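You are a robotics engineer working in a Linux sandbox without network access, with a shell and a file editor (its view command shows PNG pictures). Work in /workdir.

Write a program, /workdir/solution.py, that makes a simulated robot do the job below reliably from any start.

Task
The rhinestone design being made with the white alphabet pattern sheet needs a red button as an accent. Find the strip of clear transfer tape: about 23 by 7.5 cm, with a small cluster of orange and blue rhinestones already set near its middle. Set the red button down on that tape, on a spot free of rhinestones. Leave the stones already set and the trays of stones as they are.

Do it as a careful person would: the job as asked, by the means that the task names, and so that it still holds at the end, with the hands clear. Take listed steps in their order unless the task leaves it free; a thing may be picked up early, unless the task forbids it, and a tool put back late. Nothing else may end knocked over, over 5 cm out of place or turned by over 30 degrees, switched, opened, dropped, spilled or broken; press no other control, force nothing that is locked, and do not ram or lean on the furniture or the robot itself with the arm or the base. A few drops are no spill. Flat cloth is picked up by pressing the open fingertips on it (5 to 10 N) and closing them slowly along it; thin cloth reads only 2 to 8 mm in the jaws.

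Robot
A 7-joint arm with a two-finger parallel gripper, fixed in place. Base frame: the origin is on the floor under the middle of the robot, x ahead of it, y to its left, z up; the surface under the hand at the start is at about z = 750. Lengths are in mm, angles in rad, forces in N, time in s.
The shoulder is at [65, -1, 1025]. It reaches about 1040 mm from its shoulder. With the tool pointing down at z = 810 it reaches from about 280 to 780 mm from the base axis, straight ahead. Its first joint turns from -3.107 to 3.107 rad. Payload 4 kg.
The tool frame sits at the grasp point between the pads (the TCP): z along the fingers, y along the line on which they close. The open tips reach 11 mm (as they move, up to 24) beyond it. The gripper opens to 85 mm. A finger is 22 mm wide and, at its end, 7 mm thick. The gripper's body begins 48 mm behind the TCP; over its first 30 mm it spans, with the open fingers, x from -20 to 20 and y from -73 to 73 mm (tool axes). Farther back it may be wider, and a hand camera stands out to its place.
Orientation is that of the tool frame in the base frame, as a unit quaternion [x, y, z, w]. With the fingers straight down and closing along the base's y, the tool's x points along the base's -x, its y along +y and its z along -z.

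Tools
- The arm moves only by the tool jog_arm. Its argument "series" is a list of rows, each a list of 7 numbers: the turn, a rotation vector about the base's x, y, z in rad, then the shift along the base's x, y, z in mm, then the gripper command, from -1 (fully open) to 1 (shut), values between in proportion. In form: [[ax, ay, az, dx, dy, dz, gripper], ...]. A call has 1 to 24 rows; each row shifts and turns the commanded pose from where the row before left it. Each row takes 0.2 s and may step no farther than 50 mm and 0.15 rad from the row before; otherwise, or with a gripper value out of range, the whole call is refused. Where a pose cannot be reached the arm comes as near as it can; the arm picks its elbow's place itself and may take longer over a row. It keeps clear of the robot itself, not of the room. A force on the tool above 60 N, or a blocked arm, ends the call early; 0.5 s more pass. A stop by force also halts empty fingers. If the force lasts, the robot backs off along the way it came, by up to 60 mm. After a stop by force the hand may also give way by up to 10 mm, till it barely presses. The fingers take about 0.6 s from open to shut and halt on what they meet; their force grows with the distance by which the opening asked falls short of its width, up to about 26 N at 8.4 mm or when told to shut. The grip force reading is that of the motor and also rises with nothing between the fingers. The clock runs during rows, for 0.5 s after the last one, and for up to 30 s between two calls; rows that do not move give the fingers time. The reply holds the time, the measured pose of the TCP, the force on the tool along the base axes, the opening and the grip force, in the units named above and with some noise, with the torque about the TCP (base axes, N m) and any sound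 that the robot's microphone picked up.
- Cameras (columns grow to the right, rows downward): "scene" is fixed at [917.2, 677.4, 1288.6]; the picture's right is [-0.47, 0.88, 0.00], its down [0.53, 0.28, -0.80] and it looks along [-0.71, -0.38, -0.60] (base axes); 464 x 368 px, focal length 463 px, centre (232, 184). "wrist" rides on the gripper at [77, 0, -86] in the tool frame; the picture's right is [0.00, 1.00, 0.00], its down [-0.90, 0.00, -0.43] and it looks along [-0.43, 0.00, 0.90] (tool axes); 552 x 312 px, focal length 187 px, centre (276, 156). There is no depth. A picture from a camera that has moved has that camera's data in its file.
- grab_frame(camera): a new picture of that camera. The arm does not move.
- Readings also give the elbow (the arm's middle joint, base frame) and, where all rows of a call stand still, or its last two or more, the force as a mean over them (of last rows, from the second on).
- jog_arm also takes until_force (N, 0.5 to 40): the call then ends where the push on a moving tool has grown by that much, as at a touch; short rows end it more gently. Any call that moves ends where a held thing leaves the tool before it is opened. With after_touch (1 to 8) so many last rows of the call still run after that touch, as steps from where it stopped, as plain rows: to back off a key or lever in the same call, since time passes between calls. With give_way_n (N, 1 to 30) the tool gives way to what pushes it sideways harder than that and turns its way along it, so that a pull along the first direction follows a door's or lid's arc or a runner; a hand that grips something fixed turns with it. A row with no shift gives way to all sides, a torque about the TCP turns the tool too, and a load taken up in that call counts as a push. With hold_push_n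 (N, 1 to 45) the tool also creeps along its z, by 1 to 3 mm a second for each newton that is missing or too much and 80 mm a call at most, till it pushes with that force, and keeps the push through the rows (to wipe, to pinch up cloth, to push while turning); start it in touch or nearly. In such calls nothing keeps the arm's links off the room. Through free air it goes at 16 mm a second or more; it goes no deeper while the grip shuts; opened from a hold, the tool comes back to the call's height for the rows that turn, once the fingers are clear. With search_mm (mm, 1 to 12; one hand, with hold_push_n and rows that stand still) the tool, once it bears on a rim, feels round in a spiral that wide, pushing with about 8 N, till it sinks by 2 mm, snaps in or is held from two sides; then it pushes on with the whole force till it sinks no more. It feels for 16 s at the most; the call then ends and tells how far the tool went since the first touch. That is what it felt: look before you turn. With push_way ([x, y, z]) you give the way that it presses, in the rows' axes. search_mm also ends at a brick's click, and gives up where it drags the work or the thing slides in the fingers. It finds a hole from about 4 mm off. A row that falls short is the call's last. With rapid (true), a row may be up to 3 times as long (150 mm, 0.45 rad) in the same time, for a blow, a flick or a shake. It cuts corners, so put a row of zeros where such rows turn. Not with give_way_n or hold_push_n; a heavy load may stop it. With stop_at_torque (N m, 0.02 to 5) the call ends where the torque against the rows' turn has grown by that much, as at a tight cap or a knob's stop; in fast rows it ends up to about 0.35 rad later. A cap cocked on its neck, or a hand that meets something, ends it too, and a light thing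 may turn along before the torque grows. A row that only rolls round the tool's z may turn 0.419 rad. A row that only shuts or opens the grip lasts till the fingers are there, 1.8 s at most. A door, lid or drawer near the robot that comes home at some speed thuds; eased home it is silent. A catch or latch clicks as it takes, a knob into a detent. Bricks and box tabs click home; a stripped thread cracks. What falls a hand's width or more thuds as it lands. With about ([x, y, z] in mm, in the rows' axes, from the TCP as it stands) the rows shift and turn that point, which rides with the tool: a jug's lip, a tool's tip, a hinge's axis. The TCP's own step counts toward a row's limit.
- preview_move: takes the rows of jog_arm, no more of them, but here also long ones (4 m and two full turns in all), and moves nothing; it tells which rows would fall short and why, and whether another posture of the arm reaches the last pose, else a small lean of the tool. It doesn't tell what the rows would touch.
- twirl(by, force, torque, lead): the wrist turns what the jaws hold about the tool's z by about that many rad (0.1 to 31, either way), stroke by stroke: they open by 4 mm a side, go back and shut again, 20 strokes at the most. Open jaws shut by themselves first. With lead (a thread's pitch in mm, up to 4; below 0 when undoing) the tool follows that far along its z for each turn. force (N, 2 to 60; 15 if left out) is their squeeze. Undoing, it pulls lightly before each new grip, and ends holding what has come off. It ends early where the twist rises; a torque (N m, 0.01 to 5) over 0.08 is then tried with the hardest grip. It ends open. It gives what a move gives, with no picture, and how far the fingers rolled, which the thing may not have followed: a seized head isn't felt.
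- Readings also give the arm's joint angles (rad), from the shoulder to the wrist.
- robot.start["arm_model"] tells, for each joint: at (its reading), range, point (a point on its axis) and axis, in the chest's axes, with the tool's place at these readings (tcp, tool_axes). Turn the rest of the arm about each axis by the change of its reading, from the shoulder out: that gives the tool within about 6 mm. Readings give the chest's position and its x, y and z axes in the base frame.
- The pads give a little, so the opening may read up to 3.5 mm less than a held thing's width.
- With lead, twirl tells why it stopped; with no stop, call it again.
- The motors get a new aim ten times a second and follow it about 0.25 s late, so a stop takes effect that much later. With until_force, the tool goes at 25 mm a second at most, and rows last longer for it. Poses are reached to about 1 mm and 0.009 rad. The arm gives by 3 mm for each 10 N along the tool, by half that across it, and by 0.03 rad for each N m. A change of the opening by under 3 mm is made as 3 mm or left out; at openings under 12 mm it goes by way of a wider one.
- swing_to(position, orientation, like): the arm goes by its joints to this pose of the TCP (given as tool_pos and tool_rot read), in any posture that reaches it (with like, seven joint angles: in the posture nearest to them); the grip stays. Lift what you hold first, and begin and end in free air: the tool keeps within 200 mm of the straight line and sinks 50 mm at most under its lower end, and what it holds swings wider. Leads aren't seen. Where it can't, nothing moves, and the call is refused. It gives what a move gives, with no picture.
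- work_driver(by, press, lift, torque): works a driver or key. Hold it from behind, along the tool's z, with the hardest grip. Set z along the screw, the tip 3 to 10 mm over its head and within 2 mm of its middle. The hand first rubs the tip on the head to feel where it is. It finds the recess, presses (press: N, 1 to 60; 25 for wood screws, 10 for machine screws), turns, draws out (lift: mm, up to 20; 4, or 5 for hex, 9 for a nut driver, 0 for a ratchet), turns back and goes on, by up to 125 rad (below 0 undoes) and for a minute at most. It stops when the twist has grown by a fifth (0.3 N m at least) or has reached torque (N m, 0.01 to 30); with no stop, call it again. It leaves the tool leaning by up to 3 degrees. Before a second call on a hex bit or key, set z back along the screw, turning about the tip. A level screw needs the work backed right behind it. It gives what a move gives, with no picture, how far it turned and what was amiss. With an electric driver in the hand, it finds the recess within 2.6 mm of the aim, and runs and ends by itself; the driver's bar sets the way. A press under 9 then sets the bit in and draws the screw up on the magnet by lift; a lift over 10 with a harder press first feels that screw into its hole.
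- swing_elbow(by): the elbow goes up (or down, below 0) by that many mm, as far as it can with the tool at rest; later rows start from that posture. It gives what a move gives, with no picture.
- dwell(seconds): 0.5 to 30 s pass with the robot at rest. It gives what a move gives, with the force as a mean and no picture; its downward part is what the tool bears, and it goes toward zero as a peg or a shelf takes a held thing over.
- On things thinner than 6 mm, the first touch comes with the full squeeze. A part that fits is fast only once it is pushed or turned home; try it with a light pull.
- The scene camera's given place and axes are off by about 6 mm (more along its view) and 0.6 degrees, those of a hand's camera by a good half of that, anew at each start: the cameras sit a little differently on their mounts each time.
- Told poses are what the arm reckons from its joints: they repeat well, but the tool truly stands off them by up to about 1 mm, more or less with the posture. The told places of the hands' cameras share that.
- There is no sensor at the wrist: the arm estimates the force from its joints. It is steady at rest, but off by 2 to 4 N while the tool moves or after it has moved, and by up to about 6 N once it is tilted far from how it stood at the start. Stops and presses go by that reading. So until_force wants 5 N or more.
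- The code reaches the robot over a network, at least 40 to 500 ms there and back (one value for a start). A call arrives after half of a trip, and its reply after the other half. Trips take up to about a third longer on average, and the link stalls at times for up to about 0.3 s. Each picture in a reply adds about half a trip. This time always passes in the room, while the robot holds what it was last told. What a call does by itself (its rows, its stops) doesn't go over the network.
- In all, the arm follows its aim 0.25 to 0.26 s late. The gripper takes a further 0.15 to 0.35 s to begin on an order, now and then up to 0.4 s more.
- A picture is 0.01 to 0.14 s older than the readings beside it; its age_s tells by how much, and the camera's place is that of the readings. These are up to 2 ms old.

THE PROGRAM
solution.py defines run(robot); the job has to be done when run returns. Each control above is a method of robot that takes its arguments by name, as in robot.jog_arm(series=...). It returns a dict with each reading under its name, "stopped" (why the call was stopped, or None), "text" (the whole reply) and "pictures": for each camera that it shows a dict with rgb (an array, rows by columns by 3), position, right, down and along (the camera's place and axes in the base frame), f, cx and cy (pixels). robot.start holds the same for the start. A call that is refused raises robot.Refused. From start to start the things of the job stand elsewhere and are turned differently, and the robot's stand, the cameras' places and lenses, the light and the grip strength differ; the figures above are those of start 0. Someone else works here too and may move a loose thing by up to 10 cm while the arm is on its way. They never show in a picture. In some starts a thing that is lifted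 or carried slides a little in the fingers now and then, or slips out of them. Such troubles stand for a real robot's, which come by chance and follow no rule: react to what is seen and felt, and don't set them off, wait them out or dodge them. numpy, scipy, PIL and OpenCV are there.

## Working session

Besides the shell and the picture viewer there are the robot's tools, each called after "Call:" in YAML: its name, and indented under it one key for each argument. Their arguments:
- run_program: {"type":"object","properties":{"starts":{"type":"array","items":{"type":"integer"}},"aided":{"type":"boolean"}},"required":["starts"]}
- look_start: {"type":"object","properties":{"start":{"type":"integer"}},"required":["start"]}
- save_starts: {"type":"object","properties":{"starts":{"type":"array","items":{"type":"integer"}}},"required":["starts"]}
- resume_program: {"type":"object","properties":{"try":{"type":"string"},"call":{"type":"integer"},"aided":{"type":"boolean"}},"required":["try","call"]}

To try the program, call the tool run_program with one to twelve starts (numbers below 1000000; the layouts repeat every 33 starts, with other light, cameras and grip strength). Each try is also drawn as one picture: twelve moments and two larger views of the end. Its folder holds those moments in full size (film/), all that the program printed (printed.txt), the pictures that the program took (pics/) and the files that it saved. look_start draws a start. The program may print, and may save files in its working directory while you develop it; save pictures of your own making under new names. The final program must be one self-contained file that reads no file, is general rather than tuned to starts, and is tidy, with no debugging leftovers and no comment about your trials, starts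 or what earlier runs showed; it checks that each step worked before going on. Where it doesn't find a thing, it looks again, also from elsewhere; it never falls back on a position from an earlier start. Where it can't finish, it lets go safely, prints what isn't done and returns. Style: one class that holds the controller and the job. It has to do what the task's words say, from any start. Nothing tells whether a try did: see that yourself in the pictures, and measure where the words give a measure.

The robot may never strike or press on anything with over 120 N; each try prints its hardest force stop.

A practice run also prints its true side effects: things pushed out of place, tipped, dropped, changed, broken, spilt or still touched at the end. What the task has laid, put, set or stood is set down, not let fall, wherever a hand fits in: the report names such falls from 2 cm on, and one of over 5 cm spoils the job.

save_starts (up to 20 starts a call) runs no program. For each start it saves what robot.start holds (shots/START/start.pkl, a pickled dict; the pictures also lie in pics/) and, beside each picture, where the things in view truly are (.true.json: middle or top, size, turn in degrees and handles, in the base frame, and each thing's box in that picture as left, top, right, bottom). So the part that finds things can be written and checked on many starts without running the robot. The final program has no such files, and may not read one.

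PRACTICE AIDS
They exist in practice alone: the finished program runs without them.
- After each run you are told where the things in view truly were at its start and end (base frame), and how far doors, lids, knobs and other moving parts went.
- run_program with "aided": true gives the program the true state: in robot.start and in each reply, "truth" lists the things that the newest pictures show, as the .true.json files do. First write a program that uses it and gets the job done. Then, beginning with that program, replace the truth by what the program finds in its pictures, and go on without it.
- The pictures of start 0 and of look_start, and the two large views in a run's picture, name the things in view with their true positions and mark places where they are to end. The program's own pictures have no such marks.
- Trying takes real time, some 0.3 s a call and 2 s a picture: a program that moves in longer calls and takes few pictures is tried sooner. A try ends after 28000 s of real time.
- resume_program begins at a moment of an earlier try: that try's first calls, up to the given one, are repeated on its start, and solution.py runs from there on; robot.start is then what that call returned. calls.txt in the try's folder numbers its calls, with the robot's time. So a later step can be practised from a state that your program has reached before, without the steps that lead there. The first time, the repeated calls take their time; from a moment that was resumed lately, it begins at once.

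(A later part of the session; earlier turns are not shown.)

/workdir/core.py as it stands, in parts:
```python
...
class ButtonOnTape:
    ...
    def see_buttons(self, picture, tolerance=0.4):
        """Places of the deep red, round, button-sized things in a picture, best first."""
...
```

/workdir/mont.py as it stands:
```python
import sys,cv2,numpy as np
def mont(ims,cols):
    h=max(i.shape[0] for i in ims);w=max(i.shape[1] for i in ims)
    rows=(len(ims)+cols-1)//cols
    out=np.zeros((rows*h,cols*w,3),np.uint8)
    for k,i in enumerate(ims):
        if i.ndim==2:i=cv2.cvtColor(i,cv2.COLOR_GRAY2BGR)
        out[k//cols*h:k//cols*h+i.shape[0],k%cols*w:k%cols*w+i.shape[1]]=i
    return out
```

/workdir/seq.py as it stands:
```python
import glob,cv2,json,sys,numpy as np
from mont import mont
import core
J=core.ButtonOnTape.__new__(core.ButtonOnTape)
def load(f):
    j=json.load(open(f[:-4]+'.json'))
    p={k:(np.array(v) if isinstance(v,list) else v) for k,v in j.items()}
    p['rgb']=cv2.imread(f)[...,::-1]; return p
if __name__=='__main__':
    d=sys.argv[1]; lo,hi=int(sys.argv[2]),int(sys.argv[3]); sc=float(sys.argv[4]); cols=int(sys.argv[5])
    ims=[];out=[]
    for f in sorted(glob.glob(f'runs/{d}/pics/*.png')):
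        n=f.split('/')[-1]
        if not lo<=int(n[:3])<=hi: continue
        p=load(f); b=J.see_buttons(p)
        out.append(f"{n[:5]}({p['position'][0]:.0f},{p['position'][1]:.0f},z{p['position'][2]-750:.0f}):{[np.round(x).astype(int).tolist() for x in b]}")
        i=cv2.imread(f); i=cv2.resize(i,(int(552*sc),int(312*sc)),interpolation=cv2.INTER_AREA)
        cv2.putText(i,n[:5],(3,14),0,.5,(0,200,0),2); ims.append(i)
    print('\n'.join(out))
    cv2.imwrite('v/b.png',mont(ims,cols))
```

Call:
run_program:
  starts: [3301,3303,3305,3306,3309,3311,3319,3321,3323,3326,3329,3331]

```text
start 3301: the program ran to its end; ended at 55 s after 36 calls; force stops 0; side effects: none; picture: runs/028_start3301/film.png
truly, at the start (base frame, mm): button middle [445.0, 452.0, 752.0], turned -156.0 degrees; transfer tape middle [191.0, 538.0, 750.0], its own corners [[305.0, 568.0, 750.0], [79.0, 575.0, 750.0], [77.0, 507.0, 750.0], [303.0, 500.0, 750.0]], 100% lying open; tray of green stones middle [48.0, 555.0, 755.0], turned 67.0 degrees; tray of purple stones middle [38.0, 636.0, 755.0], turned 131.0 degrees; pattern sheet middle [200.0, 550.0, 750.0], its own corners [[353.0, 648.0, 750.0], [57.0, 662.0, 750.0], [47.0, 452.0, 750.0], [344.0, 438.0, 750.0]], 100% lying open; tray of blue stones middle [203.0, 642.0, 756.0], turned 89.0 degrees; tray of orange stones middle [126.0, 692.0, 755.0], turned -46.0 degrees; wax picker middle [293.0, 449.0, 753.0], turned 131.0 degrees; yellow sorting tray middle [-45.0, 781.0, 755.0], turned -160.0 degrees; squeegee middle [-175.0, 765.0, 756.0], turned -102.0 degrees
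truly, at the end (base frame, mm): button middle [240.0, 537.0, 752.0], turned -157.0 degrees; transfer tape middle [191.0, 538.0, 750.0], its own corners [[305.0, 568.0, 750.0], [79.0, 575.0, 750.0], [77.0, 507.0, 750.0], [303.0, 500.0, 750.0]], 100% lying open; pattern sheet middle [200.0, 550.0, 750.0], its own corners [[353.0, 648.0, 750.0], [57.0, 662.0, 750.0], [47.0, 452.0, 750.0], [344.0, 438.0, 750.0]], 100% lying open; wax picker middle [293.0, 449.0, 753.0], turned 131.0 degrees; tray of blue stones middle [203.0, 642.0, 756.0], turned 89.0 degrees; tray of green stones middle [48.0, 555.0, 755.0], turned 67.0 degrees; tray of purple stones middle [38.0, 636.0, 755.0], turned 131.0 degrees; tray of orange stones middle [126.0, 692.0, 755.0], turned -46.0 degrees; button middle [464.0, 600.0, 752.0], turned 180.0 degrees; roll of transfer tape middle [535.0, 435.0, 784.0], turned 180.0 degrees; pink sorting tray middle [546.0, 547.0, 755.0], turned -85.0 degrees; tweezer leg middle [453.0, 747.0, 754.0], turned to -0.0 degrees (shut 0.0, open 4.0); tweezers middle [458.0, 755.0, 754.0], turned 180.0 degrees; stone brush middle [520.0, 722.0, 755.0], turned -88.0 degrees; pot lid middle [613.0, 485.0, 772.0], turned 180.0 degrees
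truly, parts that move: tweezer leg turns from 0 (shut) to 4 (open) degrees: -0 at the start, -0 to -0 on the way, -0 at the end
Done: the red button lies on the tape, clear of the rhinestones.

start 3303: the program ran to its end; ended at 62 s after 39 calls; force stops 0; side effects: none; picture: runs/028_start3303/film.png
truly, at the start (base frame, mm): button middle [403.0, 365.0, 752.0], turned -59.0 degrees; transfer tape middle [141.0, 438.0, 750.0], its own corners [[255.0, 468.0, 750.0], [29.0, 475.0, 750.0], [27.0, 407.0, 750.0], [253.0, 400.0, 750.0]], 100% lying open; tray of blue stones middle [153.0, 542.0, 756.0], turned 89.0 degrees; pattern sheet middle [150.0, 450.0, 750.0], its own corners [[303.0, 548.0, 750.0], [7.0, 562.0, 750.0], [-3.0, 352.0, 750.0], [294.0, 338.0, 750.0]], 100% lying open; button middle [360.0, 548.0, 752.0], turned 180.0 degrees; wax picker middle [243.0, 349.0, 753.0], turned 131.0 degrees; tray of orange stones middle [76.0, 592.0, 755.0], turned -46.0 degrees; tweezer leg middle [403.0, 647.0, 754.0], turned to -0.0 degrees (shut 0.0, open 4.0); tweezers middle [408.0, 655.0, 754.0], turned 180.0 degrees; pink sorting tray middle [496.0, 447.0, 755.0], turned -85.0 degrees; stone brush middle [470.0, 622.0, 755.0], turned -88.0 degrees; roll of transfer tape middle [485.0, 335.0, 784.0], turned 180.0 degrees; pot lid middle [563.0, 385.0, 772.0], turned 180.0 degrees; pot lid middle [563.0, 318.0, 772.0], turned 180.0 degrees; pot lid middle [624.0, 387.0, 772.0], turned 180.0 degrees; pot lid middle [627.0, 320.0, 772.0], turned 180.0 degrees
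truly, at the end (base frame, mm): button middle [189.0, 436.0, 752.0], turned -63.0 degrees; transfer tape middle [141.0, 438.0, 750.0], its own corners [[255.0, 468.0, 750.0], [29.0, 475.0, 750.0], [27.0, 407.0, 750.0], [253.0, 400.0, 750.0]], 100% lying open; pattern sheet middle [150.0, 450.0, 750.0], its own corners [[303.0, 548.0, 750.0], [7.0, 562.0, 750.0], [-3.0, 352.0, 750.0], [294.0, 338.0, 750.0]], 100% lying open; wax picker middle [243.0, 349.0, 753.0], turned 131.0 degrees; tray of blue stones middle [153.0, 542.0, 756.0], turned 89.0 degrees; tray of green stones middle [-2.0, 456.0, 755.0], turned 67.0 degrees; tray of purple stones middle [-12.0, 536.0, 755.0], turned 131.0 degrees; tray of orange stones middle [76.0, 592.0, 755.0], turned -46.0 degrees; button middle [360.0, 548.0, 752.0], turned 180.0 degrees; roll of transfer tape middle [485.0, 335.0, 784.0], turned 180.0 degrees; pink sorting tray middle [496.0, 447.0, 755.0], turned -85.0 degrees; tweezer leg middle [403.0, 647.0, 754.0], turned to -0.0 degrees (shut 0.0, open 4.0); tweezers middle [408.0, 655.0, 754.0], turned 180.0 degrees; stone brush middle [470.0, 622.0, 755.0], turned -88.0 degrees; pot lid middle [563.0, 318.0, 772.0], turned 180.0 degrees
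truly, parts that move: tweezer leg turns from 0 (shut) to 4 (open) degrees: -0 at the start, -0 to -0 on the way, -0 at the end
Done: the red button lies on the tape, clear of the rhinestones.

start 3305: the program ran to its end; ended at 56 s after 36 calls; force stops 0; side effects: none; picture: runs/028_start3305/film.png
truly, at the start (base frame, mm): button middle [323.0, 524.0, 752.0], turned -31.0 degrees; transfer tape middle [141.0, 538.0, 750.0], its own corners [[255.0, 568.0, 750.0], [29.0, 575.0, 750.0], [27.0, 507.0, 750.0], [253.0, 500.0, 750.0]], 100% lying open; tray of green stones middle [-2.0, 556.0, 755.0], turned 67.0 degrees; pattern sheet middle [150.0, 550.0, 750.0], its own corners [[303.0, 648.0, 750.0], [7.0, 662.0, 750.0], [-3.0, 452.0, 750.0], [294.0, 438.0, 750.0]], 100% lying open; tray of purple stones middle [-12.0, 636.0, 755.0], turned 131.0 degrees; tray of blue stones middle [153.0, 642.0, 756.0], turned 89.0 degrees; wax picker middle [243.0, 449.0, 753.0], turned 131.0 degrees; tray of orange stones middle [76.0, 692.0, 755.0], turned -46.0 degrees; yellow sorting tray middle [-95.0, 781.0, 755.0], turned -160.0 degrees
truly, at the end (base frame, mm): button middle [191.0, 535.0, 752.0], turned -18.0 degrees; transfer tape middle [141.0, 538.0, 750.0], its own corners [[255.0, 568.0, 750.0], [29.0, 575.0, 750.0], [27.0, 507.0, 750.0], [253.0, 500.0, 750.0]], 100% lying open; pattern sheet middle [150.0, 550.0, 750.0], its own corners [[303.0, 648.0, 750.0], [7.0, 662.0, 750.0], [-3.0, 452.0, 750.0], [294.0, 438.0, 750.0]], 100% lying open; wax picker middle [243.0, 449.0, 753.0], turned 131.0 degrees; tray of blue stones middle [153.0, 642.0, 756.0], turned 89.0 degrees; tray of green stones middle [-2.0, 556.0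, 755.0], turned 67.0 degrees; tray of purple stones middle [-12.0, 636.0, 755.0], turned 131.0 degrees; tray of orange stones middle [76.0, 692.0, 755.0], turned -46.0 degrees; button middle [407.0, 600.0, 752.0], turned 180.0 degrees; roll of transfer tape middle [485.0, 435.0, 784.0], turned 180.0 degrees; pink sorting tray middle [496.0, 547.0, 755.0], turned -85.0 degrees; yellow sorting tray middle [-95.0, 781.0, 755.0], turned -160.0 degrees; tweezer leg middle [403.0, 747.0, 754.0], turned to -0.0 degrees (shut 0.0, open 4.0); tweezers middle [408.0, 755.0, 754.0], turned 180.0 degrees; stone brush middle [470.0, 722.0, 755.0], turned -88.0 degrees
truly, parts that move: tweezer leg turns from 0 (shut) to 4 (open) degrees: -0 at the start, -0 to -0 on the way, -0 at the end
Done: the red button lies on the tape, clear of the rhinestones.

start 3306: the program ran to its end; ended at 52 s after 36 calls; force stops 0; side effects: none; picture: runs/028_start3306/film.png
truly, at the start (base frame, mm): button middle [310.0, 682.0, 752.0], turned 99.0 degrees; transfer tape middle [191.0, 488.0, 750.0], its own corners [[305.0, 518.0, 750.0], [79.0, 525.0, 750.0], [77.0, 457.0, 750.0], [303.0, 450.0, 750.0]], 100% lying open; pattern sheet middle [200.0, 500.0, 750.0], its own corners [[353.0, 598.0, 750.0], [56.0, 612.0, 750.0], [47.0, 402.0, 750.0], [344.0, 388.0, 750.0]], 100% lying open; tray of green stones middle [48.0, 506.0, 755.0], turned 67.0 degrees; wax picker middle [293.0, 399.0, 753.0], turned 131.0 degrees; tray of blue stones middle [203.0, 592.0, 756.0], turned 89.0 degrees; tray of purple stones middle [38.0, 586.0, 755.0], turned 131.0 degrees; tray of orange stones middle [126.0, 642.0, 755.0], turned -46.0 degrees; button middle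 [410.0, 598.0, 752.0], turned 180.0 degrees; roll of transfer tape middle [535.0, 385.0, 784.0], turned -180.0 degrees; yellow sorting tray middle [-45.0, 731.0, 755.0], turned -160.0 degrees
truly, at the end (base frame, mm): button middle [242.0, 483.0, 752.0], turned 98.0 degrees; transfer tape middle [191.0, 488.0, 750.0], its own corners [[305.0, 518.0, 750.0], [79.0, 525.0, 750.0], [77.0, 457.0, 750.0], [303.0, 450.0, 750.0]], 100% lying open; pattern sheet middle [200.0, 500.0, 750.0], its own corners [[353.0, 598.0, 750.0], [56.0, 612.0, 750.0], [47.0, 402.0, 750.0], [344.0, 388.0, 750.0]], 100% lying open; wax picker middle [293.0, 399.0, 753.0], turned 131.0 degrees; tray of blue stones middle [203.0, 592.0, 756.0], turned 89.0 degrees; tray of green stones middle [48.0, 506.0, 755.0], turned 67.0 degrees; tray of purple stones middle [38.0, 586.0, 755.0], turned 131.0 degrees; tray of orange stones middle [126.0, 642.0, 755.0], turned -46.0 degrees; button middle [410.0, 598.0, 752.0], turned 180.0 degrees; roll of transfer tape middle [535.0, 385.0, 784.0], turned -180.0 degrees; yellow sorting tray middle [-45.0, 731.0, 755.0], turned -160.0 degrees
truly, parts that move: tweezer leg turns from 0 (shut) to 4 (open) degrees: -0 at the start, -0 to -0 on the way, -0 at the end
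Done: the red button lies on the tape, clear of the rhinestones.

start 3309: the program ran to its end; ended at 61 s after 39 calls; force stops 0; side effects: none; picture: runs/028_start3309/film.png
truly, at the start (base frame, mm): button middle [545.0, 405.0, 752.0], turned -122.0 degrees; transfer tape middle [291.0, 538.0, 750.0], its own corners [[405.0, 568.0, 750.0], [179.0, 575.0, 750.0], [177.0, 507.0, 750.0], [403.0, 500.0, 750.0]], 100% lying open; tray of green stones middle [148.0, 555.0, 755.0], turned 67.0 degrees; pattern sheet middle [300.0, 550.0, 750.0], its own corners [[453.0, 648.0, 750.0], [157.0, 662.0, 750.0], [147.0, 452.0, 750.0], [444.0, 438.0, 750.0]], 100% lying open; wax picker middle [393.0, 449.0, 753.0], turned 131.0 degrees; tray of purple stones middle [138.0, 636.0, 755.0], turned 131.0 degrees; tray of blue stones middle [303.0, 641.0, 756.0], turned 89.0 degrees; tray of orange stones middle [226.0, 692.0, 755.0], turned -46.0 degrees
truly, at the end (base frame, mm): button middle [340.0, 537.0, 752.0], turned -121.0 degrees; transfer tape middle [291.0, 538.0, 750.0], its own corners [[405.0, 568.0, 750.0], [179.0, 575.0, 750.0], [177.0, 507.0, 750.0], [403.0, 500.0, 750.0]], 100% lying open; pattern sheet middle [300.0, 550.0, 750.0], its own corners [[453.0, 648.0, 750.0], [157.0, 662.0, 750.0], [147.0, 452.0, 750.0], [444.0, 438.0, 750.0]], 100% lying open; wax picker middle [393.0, 449.0, 753.0], turned 131.0 degrees; tray of blue stones middle [303.0, 641.0, 756.0], turned 89.0 degrees; tray of green stones middle [148.0, 555.0, 755.0], turned 67.0 degrees; tray of purple stones middle [138.0, 636.0, 755.0], turned 131.0 degrees; button middle [564.0, 600.0, 752.0], turned 180.0 degrees; roll of transfer tape middle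 [635.0, 435.0, 784.0], turned 180.0 degrees; pot lid middle [713.0, 418.0, 772.0], turned 180.0 degrees
Done: the red button lies on the tape, clear of the rhinestones.

start 3311: the program ran to its end; ended at 66 s after 36 calls; force stops 0; side effects: none; picture: runs/028_start3311/film.png
truly, at the start (base frame, mm): button middle [520.0, 600.0, 752.0], turned 180.0 degrees; transfer tape middle [291.0, 638.0, 750.0], its own corners [[405.0, 668.0, 750.0], [179.0, 675.0, 750.0], [177.0, 607.0, 750.0], [403.0, 600.0, 750.0]], 100% lying open; tray of green stones middle [148.0, 655.0, 755.0], turned 67.0 degrees; tray of purple stones middle [138.0, 736.0, 755.0], turned 131.0 degrees; pattern sheet middle [300.0, 650.0, 750.0], its own corners [[453.0, 748.0, 750.0], [157.0, 762.0, 750.0], [147.0, 552.0, 750.0], [444.0, 538.0, 750.0]], 100% lying open; squeegee middle [-75.0, 865.0, 756.0], turned -102.0 degrees
truly, at the end (base frame, mm): button middle [340.0, 637.0, 752.0], turned 179.0 degrees; transfer tape middle [291.0, 638.0, 750.0], its own corners [[405.0, 668.0, 750.0], [179.0, 675.0, 750.0], [177.0, 607.0, 750.0], [403.0, 600.0, 750.0]], 100% lying open; pattern sheet middle [300.0, 650.0, 750.0], its own corners [[453.0, 748.0, 750.0], [157.0, 762.0, 750.0], [147.0, 552.0, 750.0], [444.0, 538.0, 750.0]], 100% lying open; wax picker middle [393.0, 549.0, 753.0], turned 131.0 degrees; tray of blue stones middle [303.0, 741.0, 756.0], turned 89.0 degrees; tray of green stones middle [148.0, 655.0, 755.0], turned 67.0 degrees; tray of purple stones middle [138.0, 736.0, 755.0], turned 131.0 degrees; tray of orange stones middle [226.0, 792.0, 755.0], turned -46.0 degrees; button middle [510.0, 700.0, 752.0], turned 180.0 degrees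; roll of transfer tape middle [635.0, 535.0, 784.0], turned 180.0 degrees; pink sorting tray middle [646.0, 647.0, 755.0], turned -85.0 degrees; tweezer leg middle [553.0, 847.0, 754.0], turned to -0.0 degrees (shut 0.0, open 4.0); tweezers middle [558.0, 855.0, 754.0], turned 180.0 degrees; stone brush middle [620.0, 822.0, 755.0], turned -88.0 degrees
truly, parts that move: tweezer leg turns from 0 (shut) to 4 (open) degrees: -0 at the start, -0 to -0 on the way, -0 at the end
Done: the red button lies on the tape, clear of the rhinestones.

start 3319: the program ran to its end; ended at 66 s after 36 calls; force stops 0; side effects: none; picture: runs/028_start3319/film.png
truly, at the start (base frame, mm): button middle [527.0, 543.0, 752.0], turned -69.0 degrees; transfer tape middle [241.0, 538.0, 750.0], its own corners [[355.0, 568.0, 750.0], [129.0, 575.0, 750.0], [127.0, 507.0, 750.0], [353.0, 500.0, 750.0]], 100% lying open; tray of green stones middle [98.0, 556.0, 755.0], turned 67.0 degrees; tray of purple stones middle [88.0, 636.0, 755.0], turned 131.0 degrees; pattern sheet middle [250.0, 550.0, 750.0], its own corners [[403.0, 648.0, 750.0], [106.0, 662.0, 750.0], [97.0, 452.0, 750.0], [394.0, 438.0, 750.0]], 100% lying open; squeegee middle [-125.0, 765.0, 756.0], turned -102.0 degrees; tray of orange stones middle [176.0, 692.0, 755.0], turned -46.0 degrees; yellow sorting tray middle [5.0, 781.0, 755.0], turned -160.0 degrees; tray of blue stones middle [253.0, 642.0, 756.0], turned 89.0 degrees; wax picker middle [343.0, 449.0, 753.0], turned 131.0 degrees
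truly, at the end (base frame, mm): button middle [289.0, 534.0, 752.0], turned -66.0 degrees; transfer tape middle [241.0, 538.0, 750.0], its own corners [[355.0, 568.0, 750.0], [129.0, 575.0, 750.0], [127.0, 507.0, 750.0], [353.0, 500.0, 750.0]], 100% lying open; pattern sheet middle [250.0, 550.0, 750.0], its own corners [[403.0, 648.0, 750.0], [106.0, 662.0, 750.0], [97.0, 452.0, 750.0], [394.0, 438.0, 750.0]], 100% lying open; wax picker middle [343.0, 449.0, 753.0], turned 131.0 degrees; tray of blue stones middle [253.0, 642.0, 756.0], turned 89.0 degrees; tray of green stones middle [98.0, 556.0, 755.0], turned 67.0 degrees; tray of purple stones middle [88.0, 636.0, 755.0], turned 131.0 degrees; tray of orange stones middle [176.0, 692.0, 755.0], turned -46.0 degrees; button middle [460.0, 665.0, 752.0], turned 180.0 degrees; roll of transfer tape middle [585.0, 435.0, 784.0], turned -180.0 degrees; pink sorting tray middle [596.0, 547.0, 755.0], turned -85.0 degrees; tweezer leg middle [503.0, 748.0, 754.0], turned to -0.0 degrees (shut 0.0, open 4.0); tweezers middle [507.0, 755.0, 754.0], turned 180.0 degrees; yellow sorting tray middle [5.0, 781.0, 755.0], turned -160.0 degrees; stone brush middle [570.0, 722.0, 755.0], turned -88.0 degrees
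truly, parts that move: tweezer leg turns from 0 (shut) to 4 (open) degrees: -0 at the start, -0 to -0 on the way, -0 at the end
Done: the red button lies on the tape, clear of the rhinestones.

start 3321: the program ran to its end; ended at 58 s after 36 calls; force stops 0; side effects: none; picture: runs/028_start3321/film.png
truly, at the start (base frame, mm): button middle [567.0, 431.0, 752.0], turned 163.0 degrees; transfer tape middle [291.0, 488.0, 750.0], its own corners [[405.0, 518.0, 750.0], [179.0, 525.0, 750.0], [177.0, 457.0, 750.0], [403.0, 450.0, 750.0]], 100% lying open; wax picker middle [393.0, 399.0, 753.0], turned 131.0 degrees; roll of transfer tape middle [635.0, 385.0, 784.0], turned 180.0 degrees; pattern sheet middle [300.0, 500.0, 750.0], its own corners [[453.0, 598.0, 750.0], [157.0, 612.0, 750.0], [147.0, 402.0, 750.0], [444.0, 388.0, 750.0]], 100% lying open; pot lid middle [713.0, 368.0, 772.0], turned 180.0 degrees; pot lid middle [713.0, 435.0, 772.0], turned 180.0 degrees; pink sorting tray middle [646.0, 497.0, 755.0], turned -85.0 degrees; tray of blue stones middle [303.0, 591.0, 756.0], turned 89.0 degrees; pot lid middle [777.0, 370.0, 772.0], turned 180.0 degrees; button middle [510.0, 602.0, 752.0], turned 180.0 degrees; pot lid middle [774.0, 437.0, 772.0], turned 180.0 degrees
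truly, at the end (base frame, mm): button middle [338.0, 485.0, 752.0], turned 161.0 degrees; transfer tape middle [291.0, 488.0, 750.0], its own corners [[405.0, 518.0, 750.0], [179.0, 525.0, 750.0], [177.0, 457.0, 750.0], [403.0, 450.0, 750.0]], 100% lying open; pattern sheet middle [300.0, 500.0, 750.0], its own corners [[453.0, 598.0, 750.0], [157.0, 612.0, 750.0], [147.0, 402.0, 750.0], [444.0, 388.0, 750.0]], 100% lying open; wax picker middle [393.0, 399.0, 753.0], turned 131.0 degrees; tray of blue stones middle [303.0, 591.0, 756.0], turned 89.0 degrees; tray of green stones middle [148.0, 505.0, 755.0], turned 67.0 degrees; tray of purple stones middle [138.0, 586.0, 755.0], turned 131.0 degrees; button middle [510.0, 602.0, 752.0], turned 180.0 degrees; roll of transfer tape middle [635.0, 385.0, 784.0], turned 180.0 degrees; pink sorting tray middle [646.0, 497.0, 755.0], turned -85.0 degrees; tweezer leg middle [553.0, 697.0, 754.0], turned to -0.0 degrees (shut 0.0, open 4.0); stone brush middle [620.0, 672.0, 755.0], turned -88.0 degrees; pot lid middle [713.0, 435.0, 772.0], turned 180.0 degrees
truly, parts that move: tweezer leg turns from 0 (shut) to 4 (open) degrees: -0 at the start, -0 to -0 on the way, -0 at the end
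Done: the red button lies on the tape, clear of the rhinestones.

start 3323: the program ran to its end; ended at 52 s after 36 calls; force stops 0; side effects: none; picture: runs/028_start3323/film.png
truly, at the start (base frame, mm): button middle [453.0, 509.0, 752.0], turned -95.0 degrees; transfer tape middle [241.0, 488.0, 750.0], its own corners [[355.0, 518.0, 750.0], [129.0, 525.0, 750.0], [127.0, 457.0, 750.0], [353.0, 450.0, 750.0]], 100% lying open; wax picker middle [343.0, 399.0, 753.0], turned 131.0 degrees; pattern sheet middle [250.0, 500.0, 750.0], its own corners [[403.0, 598.0, 750.0], [106.0, 612.0, 750.0], [97.0, 402.0, 750.0], [394.0, 388.0, 750.0]], 100% lying open; tray of green stones middle [98.0, 506.0, 755.0], turned 67.0 degrees; tray of blue stones middle [253.0, 592.0, 756.0], turned 89.0 degrees; tray of purple stones middle [88.0, 586.0, 755.0], turned 131.0 degrees; tray of orange stones middle [176.0, 642.0, 755.0], turned -46.0 degrees; roll of transfer tape middle [585.0, 385.0, 784.0], turned -180.0 degrees; button middle [460.0, 642.0, 752.0], turned 180.0 degrees; pink sorting tray middle [596.0, 497.0, 755.0], turned -85.0 degrees
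truly, at the end (base frame, mm): button middle [289.0, 486.0, 752.0], turned -99.0 degrees; transfer tape middle [241.0, 488.0, 750.0], its own corners [[355.0, 518.0, 750.0], [129.0, 525.0, 750.0], [127.0, 457.0, 750.0], [353.0, 450.0, 750.0]], 100% lying open; pattern sheet middle [250.0, 500.0, 750.0], its own corners [[403.0, 598.0, 750.0], [106.0, 612.0, 750.0], [97.0, 402.0, 750.0], [394.0, 388.0, 750.0]], 100% lying open; wax picker middle [343.0, 399.0, 753.0], turned 131.0 degrees; tray of blue stones middle [253.0, 592.0, 756.0], turned 89.0 degrees; tray of green stones middle [98.0, 506.0, 755.0], turned 67.0 degrees; tray of purple stones middle [88.0, 586.0, 755.0], turned 131.0 degrees; tray of orange stones middle [176.0, 642.0, 755.0], turned -46.0 degrees; button middle [460.0, 642.0, 752.0], turned 180.0 degrees; roll of transfer tape middle [585.0, 385.0, 784.0], turned -180.0 degrees; pink sorting tray middle [596.0, 497.0, 755.0], turned -85.0 degrees; tweezer leg middle [503.0, 698.0, 754.0], turned to -0.0 degrees (shut 0.0, open 4.0); tweezers middle [507.0, 705.0, 754.0], turned 180.0 degrees; yellow sorting tray middle [5.0, 731.0, 755.0], turned -160.0 degrees; stone brush middle [570.0, 672.0, 755.0], turned -88.0 degrees
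truly, parts that move: tweezer leg turns from 0 (shut) to 4 (open) degrees: -0 at the start, -0 to -0 on the way, -0 at the end
Done: the red button lies on the tape, clear of the rhinestones.

start 3326: the program ran to its end; ended at 60 s after 36 calls; force stops 0; side effects: none; picture: runs/028_start3326/film.png
truly, at the start (base frame, mm): button middle [332.0, 625.0, 752.0], turned -135.0 degrees; transfer tape middle [141.0, 488.0, 750.0], its own corners [[255.0, 518.0, 750.0], [29.0, 525.0, 750.0], [27.0, 457.0, 750.0], [253.0, 450.0, 750.0]], 100% lying open; wax picker middle [243.0, 399.0, 753.0], turned 131.0 degrees; pattern sheet middle [150.0, 500.0, 750.0], its own corners [[303.0, 598.0, 750.0], [6.0, 612.0, 750.0], [-3.0, 402.0, 750.0], [294.0, 388.0, 750.0]], 100% lying open; tray of blue stones middle [153.0, 592.0, 756.0], turned 89.0 degrees; button middle [408.0, 550.0, 752.0], turned 180.0 degrees; tray of green stones middle [-2.0, 506.0, 755.0], turned 67.0 degrees; tray of orange stones middle [76.0, 642.0, 755.0], turned -46.0 degrees; roll of transfer tape middle [485.0, 385.0, 784.0], turned -180.0 degrees; tray of purple stones middle [-12.0, 586.0, 755.0], turned 131.0 degrees; pink sorting tray middle [496.0, 497.0, 755.0], turned -85.0 degrees; tweezer leg middle [403.0, 698.0, 754.0], turned to -0.0 degrees (shut 0.0, open 4.0); tweezers middle [407.0, 705.0, 754.0], turned 180.0 degrees; stone brush middle [470.0, 672.0, 755.0], turned -88.0 degrees; pot lid middle [563.0, 435.0, 772.0], turned -180.0 degrees
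truly, at the end (base frame, mm): button middle [190.0, 486.0, 752.0], turned -135.0 degrees; transfer tape middle [141.0, 488.0, 750.0], its own corners [[255.0, 518.0, 750.0], [29.0, 525.0, 750.0], [27.0, 457.0, 750.0], [253.0, 450.0, 750.0]], 100% lying open; pattern sheet middle [150.0, 500.0, 750.0], its own corners [[303.0, 598.0, 750.0], [6.0, 612.0, 750.0], [-3.0, 402.0, 750.0], [294.0, 388.0, 750.0]], 100% lying open; wax picker middle [243.0, 399.0, 753.0], turned 131.0 degrees; tray of blue stones middle [153.0, 592.0, 756.0], turned 89.0 degrees; tray of green stones middle [-2.0, 506.0, 755.0], turned 67.0 degrees; tray of purple stones middle [-12.0, 586.0, 755.0], turned 131.0 degrees; tray of orange stones middle [76.0, 642.0, 755.0], turned -46.0 degrees; button middle [408.0, 550.0, 752.0], turned 180.0 degrees; roll of transfer tape middle [485.0, 385.0, 784.0], turned -180.0 degrees; pink sorting tray middle [496.0, 497.0, 755.0], turned -85.0 degrees; tweezer leg middle [403.0, 698.0, 754.0], turned to -0.0 degrees (shut 0.0, open 4.0); tweezers middle [407.0, 705.0, 754.0], turned 180.0 degrees; stone brush middle [470.0, 672.0, 755.0], turned -88.0 degrees
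truly, parts that move: tweezer leg turns from 0 (shut) to 4 (open) degrees: -0 at the start, -0 to -0 on the way, -0 at the end
Done: the red button lies on the tape, clear of the rhinestones.

start 3329: the program ran to its end; ended at 56 s after 36 calls; force stops 0; side effects: none; picture: runs/028_start3329/film.png
truly, at the start (base frame, mm): button middle [560.0, 464.0, 752.0], turned -98.0 degrees; transfer tape middle [291.0, 438.0, 750.0], its own corners [[405.0, 468.0, 750.0], [179.0, 475.0, 750.0], [177.0, 407.0, 750.0], [403.0, 400.0, 750.0]], 100% lying open; roll of transfer tape middle [635.0, 335.0, 784.0], turned 180.0 degrees; wax picker middle [393.0, 349.0, 753.0], turned 131.0 degrees; pot lid middle [713.0, 318.0, 772.0], turned 180.0 degrees; pot lid middle [713.0, 385.0, 772.0], turned 180.0 degrees
truly, at the end (base frame, mm): button middle [340.0, 437.0, 752.0], turned -98.0 degrees; transfer tape middle [291.0, 438.0, 750.0], its own corners [[405.0, 468.0, 750.0], [179.0, 475.0, 750.0], [177.0, 407.0, 750.0], [403.0, 400.0, 750.0]], 100% lying open; pattern sheet middle [300.0, 450.0, 750.0], its own corners [[453.0, 548.0, 750.0], [157.0, 562.0, 750.0], [147.0, 352.0, 750.0], [444.0, 338.0, 750.0]], 100% lying open; wax picker middle [393.0, 349.0, 753.0], turned 131.0 degrees; tray of blue stones middle [303.0, 541.0, 756.0], turned 89.0 degrees; tray of green stones middle [148.0, 455.0, 755.0], turned 67.0 degrees; tray of purple stones middle [138.0, 536.0, 755.0], turned 131.0 degrees; tray of orange stones middle [226.0, 592.0, 755.0], turned -46.0 degrees; button middle [510.0, 582.0, 752.0], turned 180.0 degrees; roll of transfer tape middle [635.0, 335.0, 784.0], turned 180.0 degrees; pink sorting tray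 middle [646.0, 447.0, 755.0], turned -85.0 degrees; tweezer leg middle [553.0, 647.0, 754.0], turned to -0.0 degrees (shut 0.0, open 4.0); tweezers middle [558.0, 655.0, 754.0], turned 180.0 degrees; pot lid middle [713.0, 318.0, 772.0], turned 180.0 degrees
truly, parts that move: tweezer leg turns from 0 (shut) to 4 (open) degrees: -0 at the start, -0 to -0 on the way, -0 at the end
Done: the red button lies on the tape, clear of the rhinestones.

start 3331: the program ran to its end; ended at 54 s after 36 calls; force stops 0; side effects: none; picture: runs/028_start3331/film.png
truly, at the start (base frame, mm): button middle [571.0, 515.0, 752.0], turned 103.0 degrees; transfer tape middle [341.0, 538.0, 750.0], its own corners [[455.0, 568.0, 750.0], [229.0, 575.0, 750.0], [227.0, 507.0, 750.0], [453.0, 500.0, 750.0]], 100% lying open; roll of transfer tape middle [685.0, 435.0, 784.0], turned 180.0 degrees; wax picker middle [443.0, 449.0, 753.0], turned 131.0 degrees; pot lid middle [763.0, 418.0, 772.0], turned 180.0 degrees
truly, at the end (base frame, mm): button middle [390.0, 535.0, 752.0], turned 100.0 degrees; transfer tape middle [341.0, 538.0, 750.0], its own corners [[455.0, 568.0, 750.0], [229.0, 575.0, 750.0], [227.0, 507.0, 750.0], [453.0, 500.0, 750.0]], 100% lying open; pattern sheet middle [350.0, 550.0, 750.0], its own corners [[503.0, 648.0, 750.0], [207.0, 662.0, 750.0], [197.0, 452.0, 750.0], [494.0, 438.0, 750.0]], 100% lying open; wax picker middle [443.0, 449.0, 753.0], turned 131.0 degrees; tray of blue stones middle [353.0, 641.0, 756.0], turned 89.0 degrees; tray of green stones middle [198.0, 555.0, 755.0], turned 67.0 degrees; tray of purple stones middle [188.0, 636.0, 755.0], turned 131.0 degrees; button middle [585.0, 600.0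, 752.0], turned 180.0 degrees; roll of transfer tape middle [685.0, 435.0, 784.0], turned 180.0 degrees; pink sorting tray middle [696.0, 547.0, 755.0], turned -85.0 degrees; stone brush middle [670.0, 722.0, 755.0], turned -88.0 degrees; pot lid middle [763.0, 485.0, 772.0], turned 180.0 degrees; pot lid middle [763.0, 418.0, 772.0], turned 180.0 degrees
truly, parts that move: tweezer leg turns from 0 (shut) to 4 (open) degrees: -0 at the start, -0 to -0 on the way, -0 at the end
Done: the red button lies on the tape, clear of the rhinestones.
```

```bash
cd /workdir && python - <<'E'
import glob,cv2,numpy as np
from mont import mont
from seq import load,J
ims=[]
for d in sorted(glob.glob('runs/027_*')+glob.glob('runs/028_*')):
    f=sorted(glob.glob(d+'/pics/*_wrist.png'))[-1]
    i=cv2.imread(f)[40:180,146:406].copy()
    cv2.putText(i,d[14:],(3,13),0,.45,(0,140,0),1);ims.append(i)
cv2.imwrite('v/a.png',mont(ims,6))
for s in (3300,3317,3327,3330,3332):
    out=[]
    for f in sorted(glob.glob(f'runs/027_start{s}/pics/*_wrist.png'))[1:-2]:
        p=load(f); out.append(f"z{p['position'][2]-750:.0f}:{[np.round(x).astype(int).tolist() for x in J.see_buttons(p)]}")
    print(s,*out)
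E
cmp core.py solution.py && cmp solution.py runs/028_start3331/solution.py && echo "final in place"; grep -nE "open\(|truth|pickle|imwrite" solution.py
```

```text
3300 z180:[] z295:[[609, 416]] z143:[[609, 414]] z120:[[546, 397]] z294:[[548, 400]] z143:[[546, 400]] z120:[[546, 399]]
3317 z180:[[513, 296]] z295:[[514, 297]] z295:[[516, 296]] z166:[[514, 296]] z143:[[435, 325]] z295:[[435, 323]] z295:[[435, 323]] z144:[[435, 323]] z122:[[435, 323]]
3327 z180:[[510, 473]] z295:[[509, 478]] z144:[[562, 549]] z295:[[561, 553]] z160:[[559, 550]] z136:[[559, 550]]
3330 z179:[] z293:[[718, -213]] z143:[[760, -158]] z293:[[762, -156]] z147:[[762, -156]] z123:[[763, -157]]
3332 z180:[] z294:[[627, 371]] z143:[] z294:[[575, 390]] z294:[[574, 391]] z143:[[575, 390]] z120:[[576, 391]]
final in place
```

View /workdir/v/a.png

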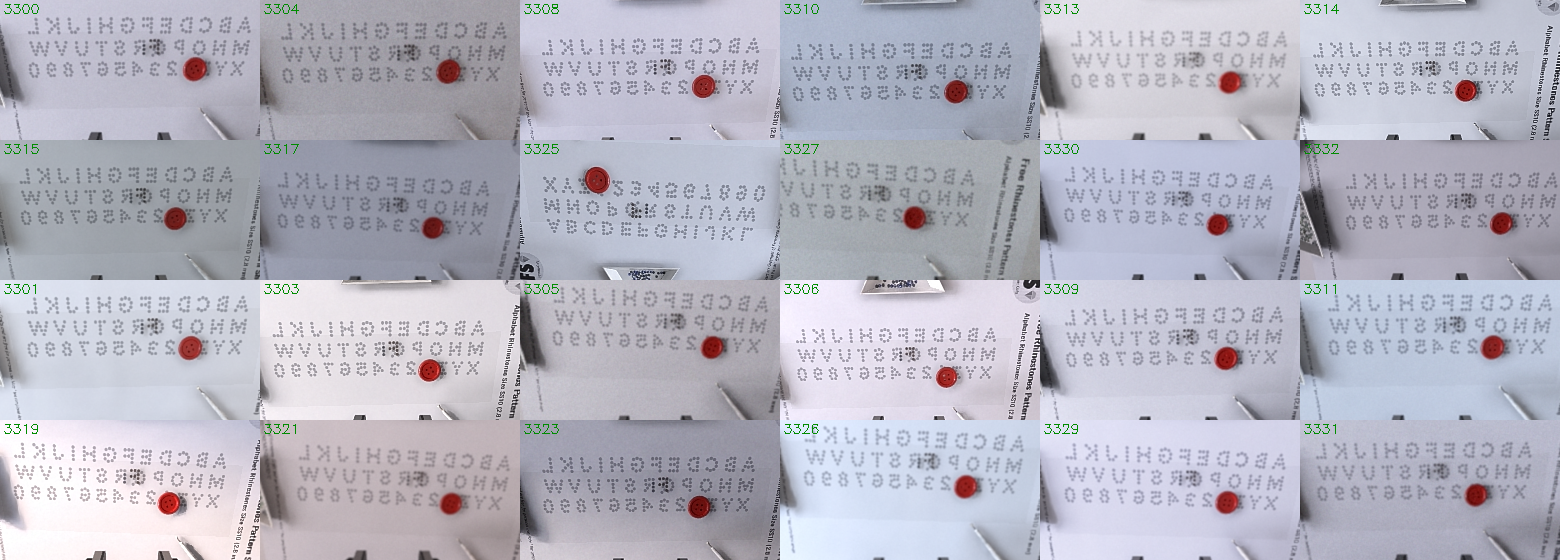

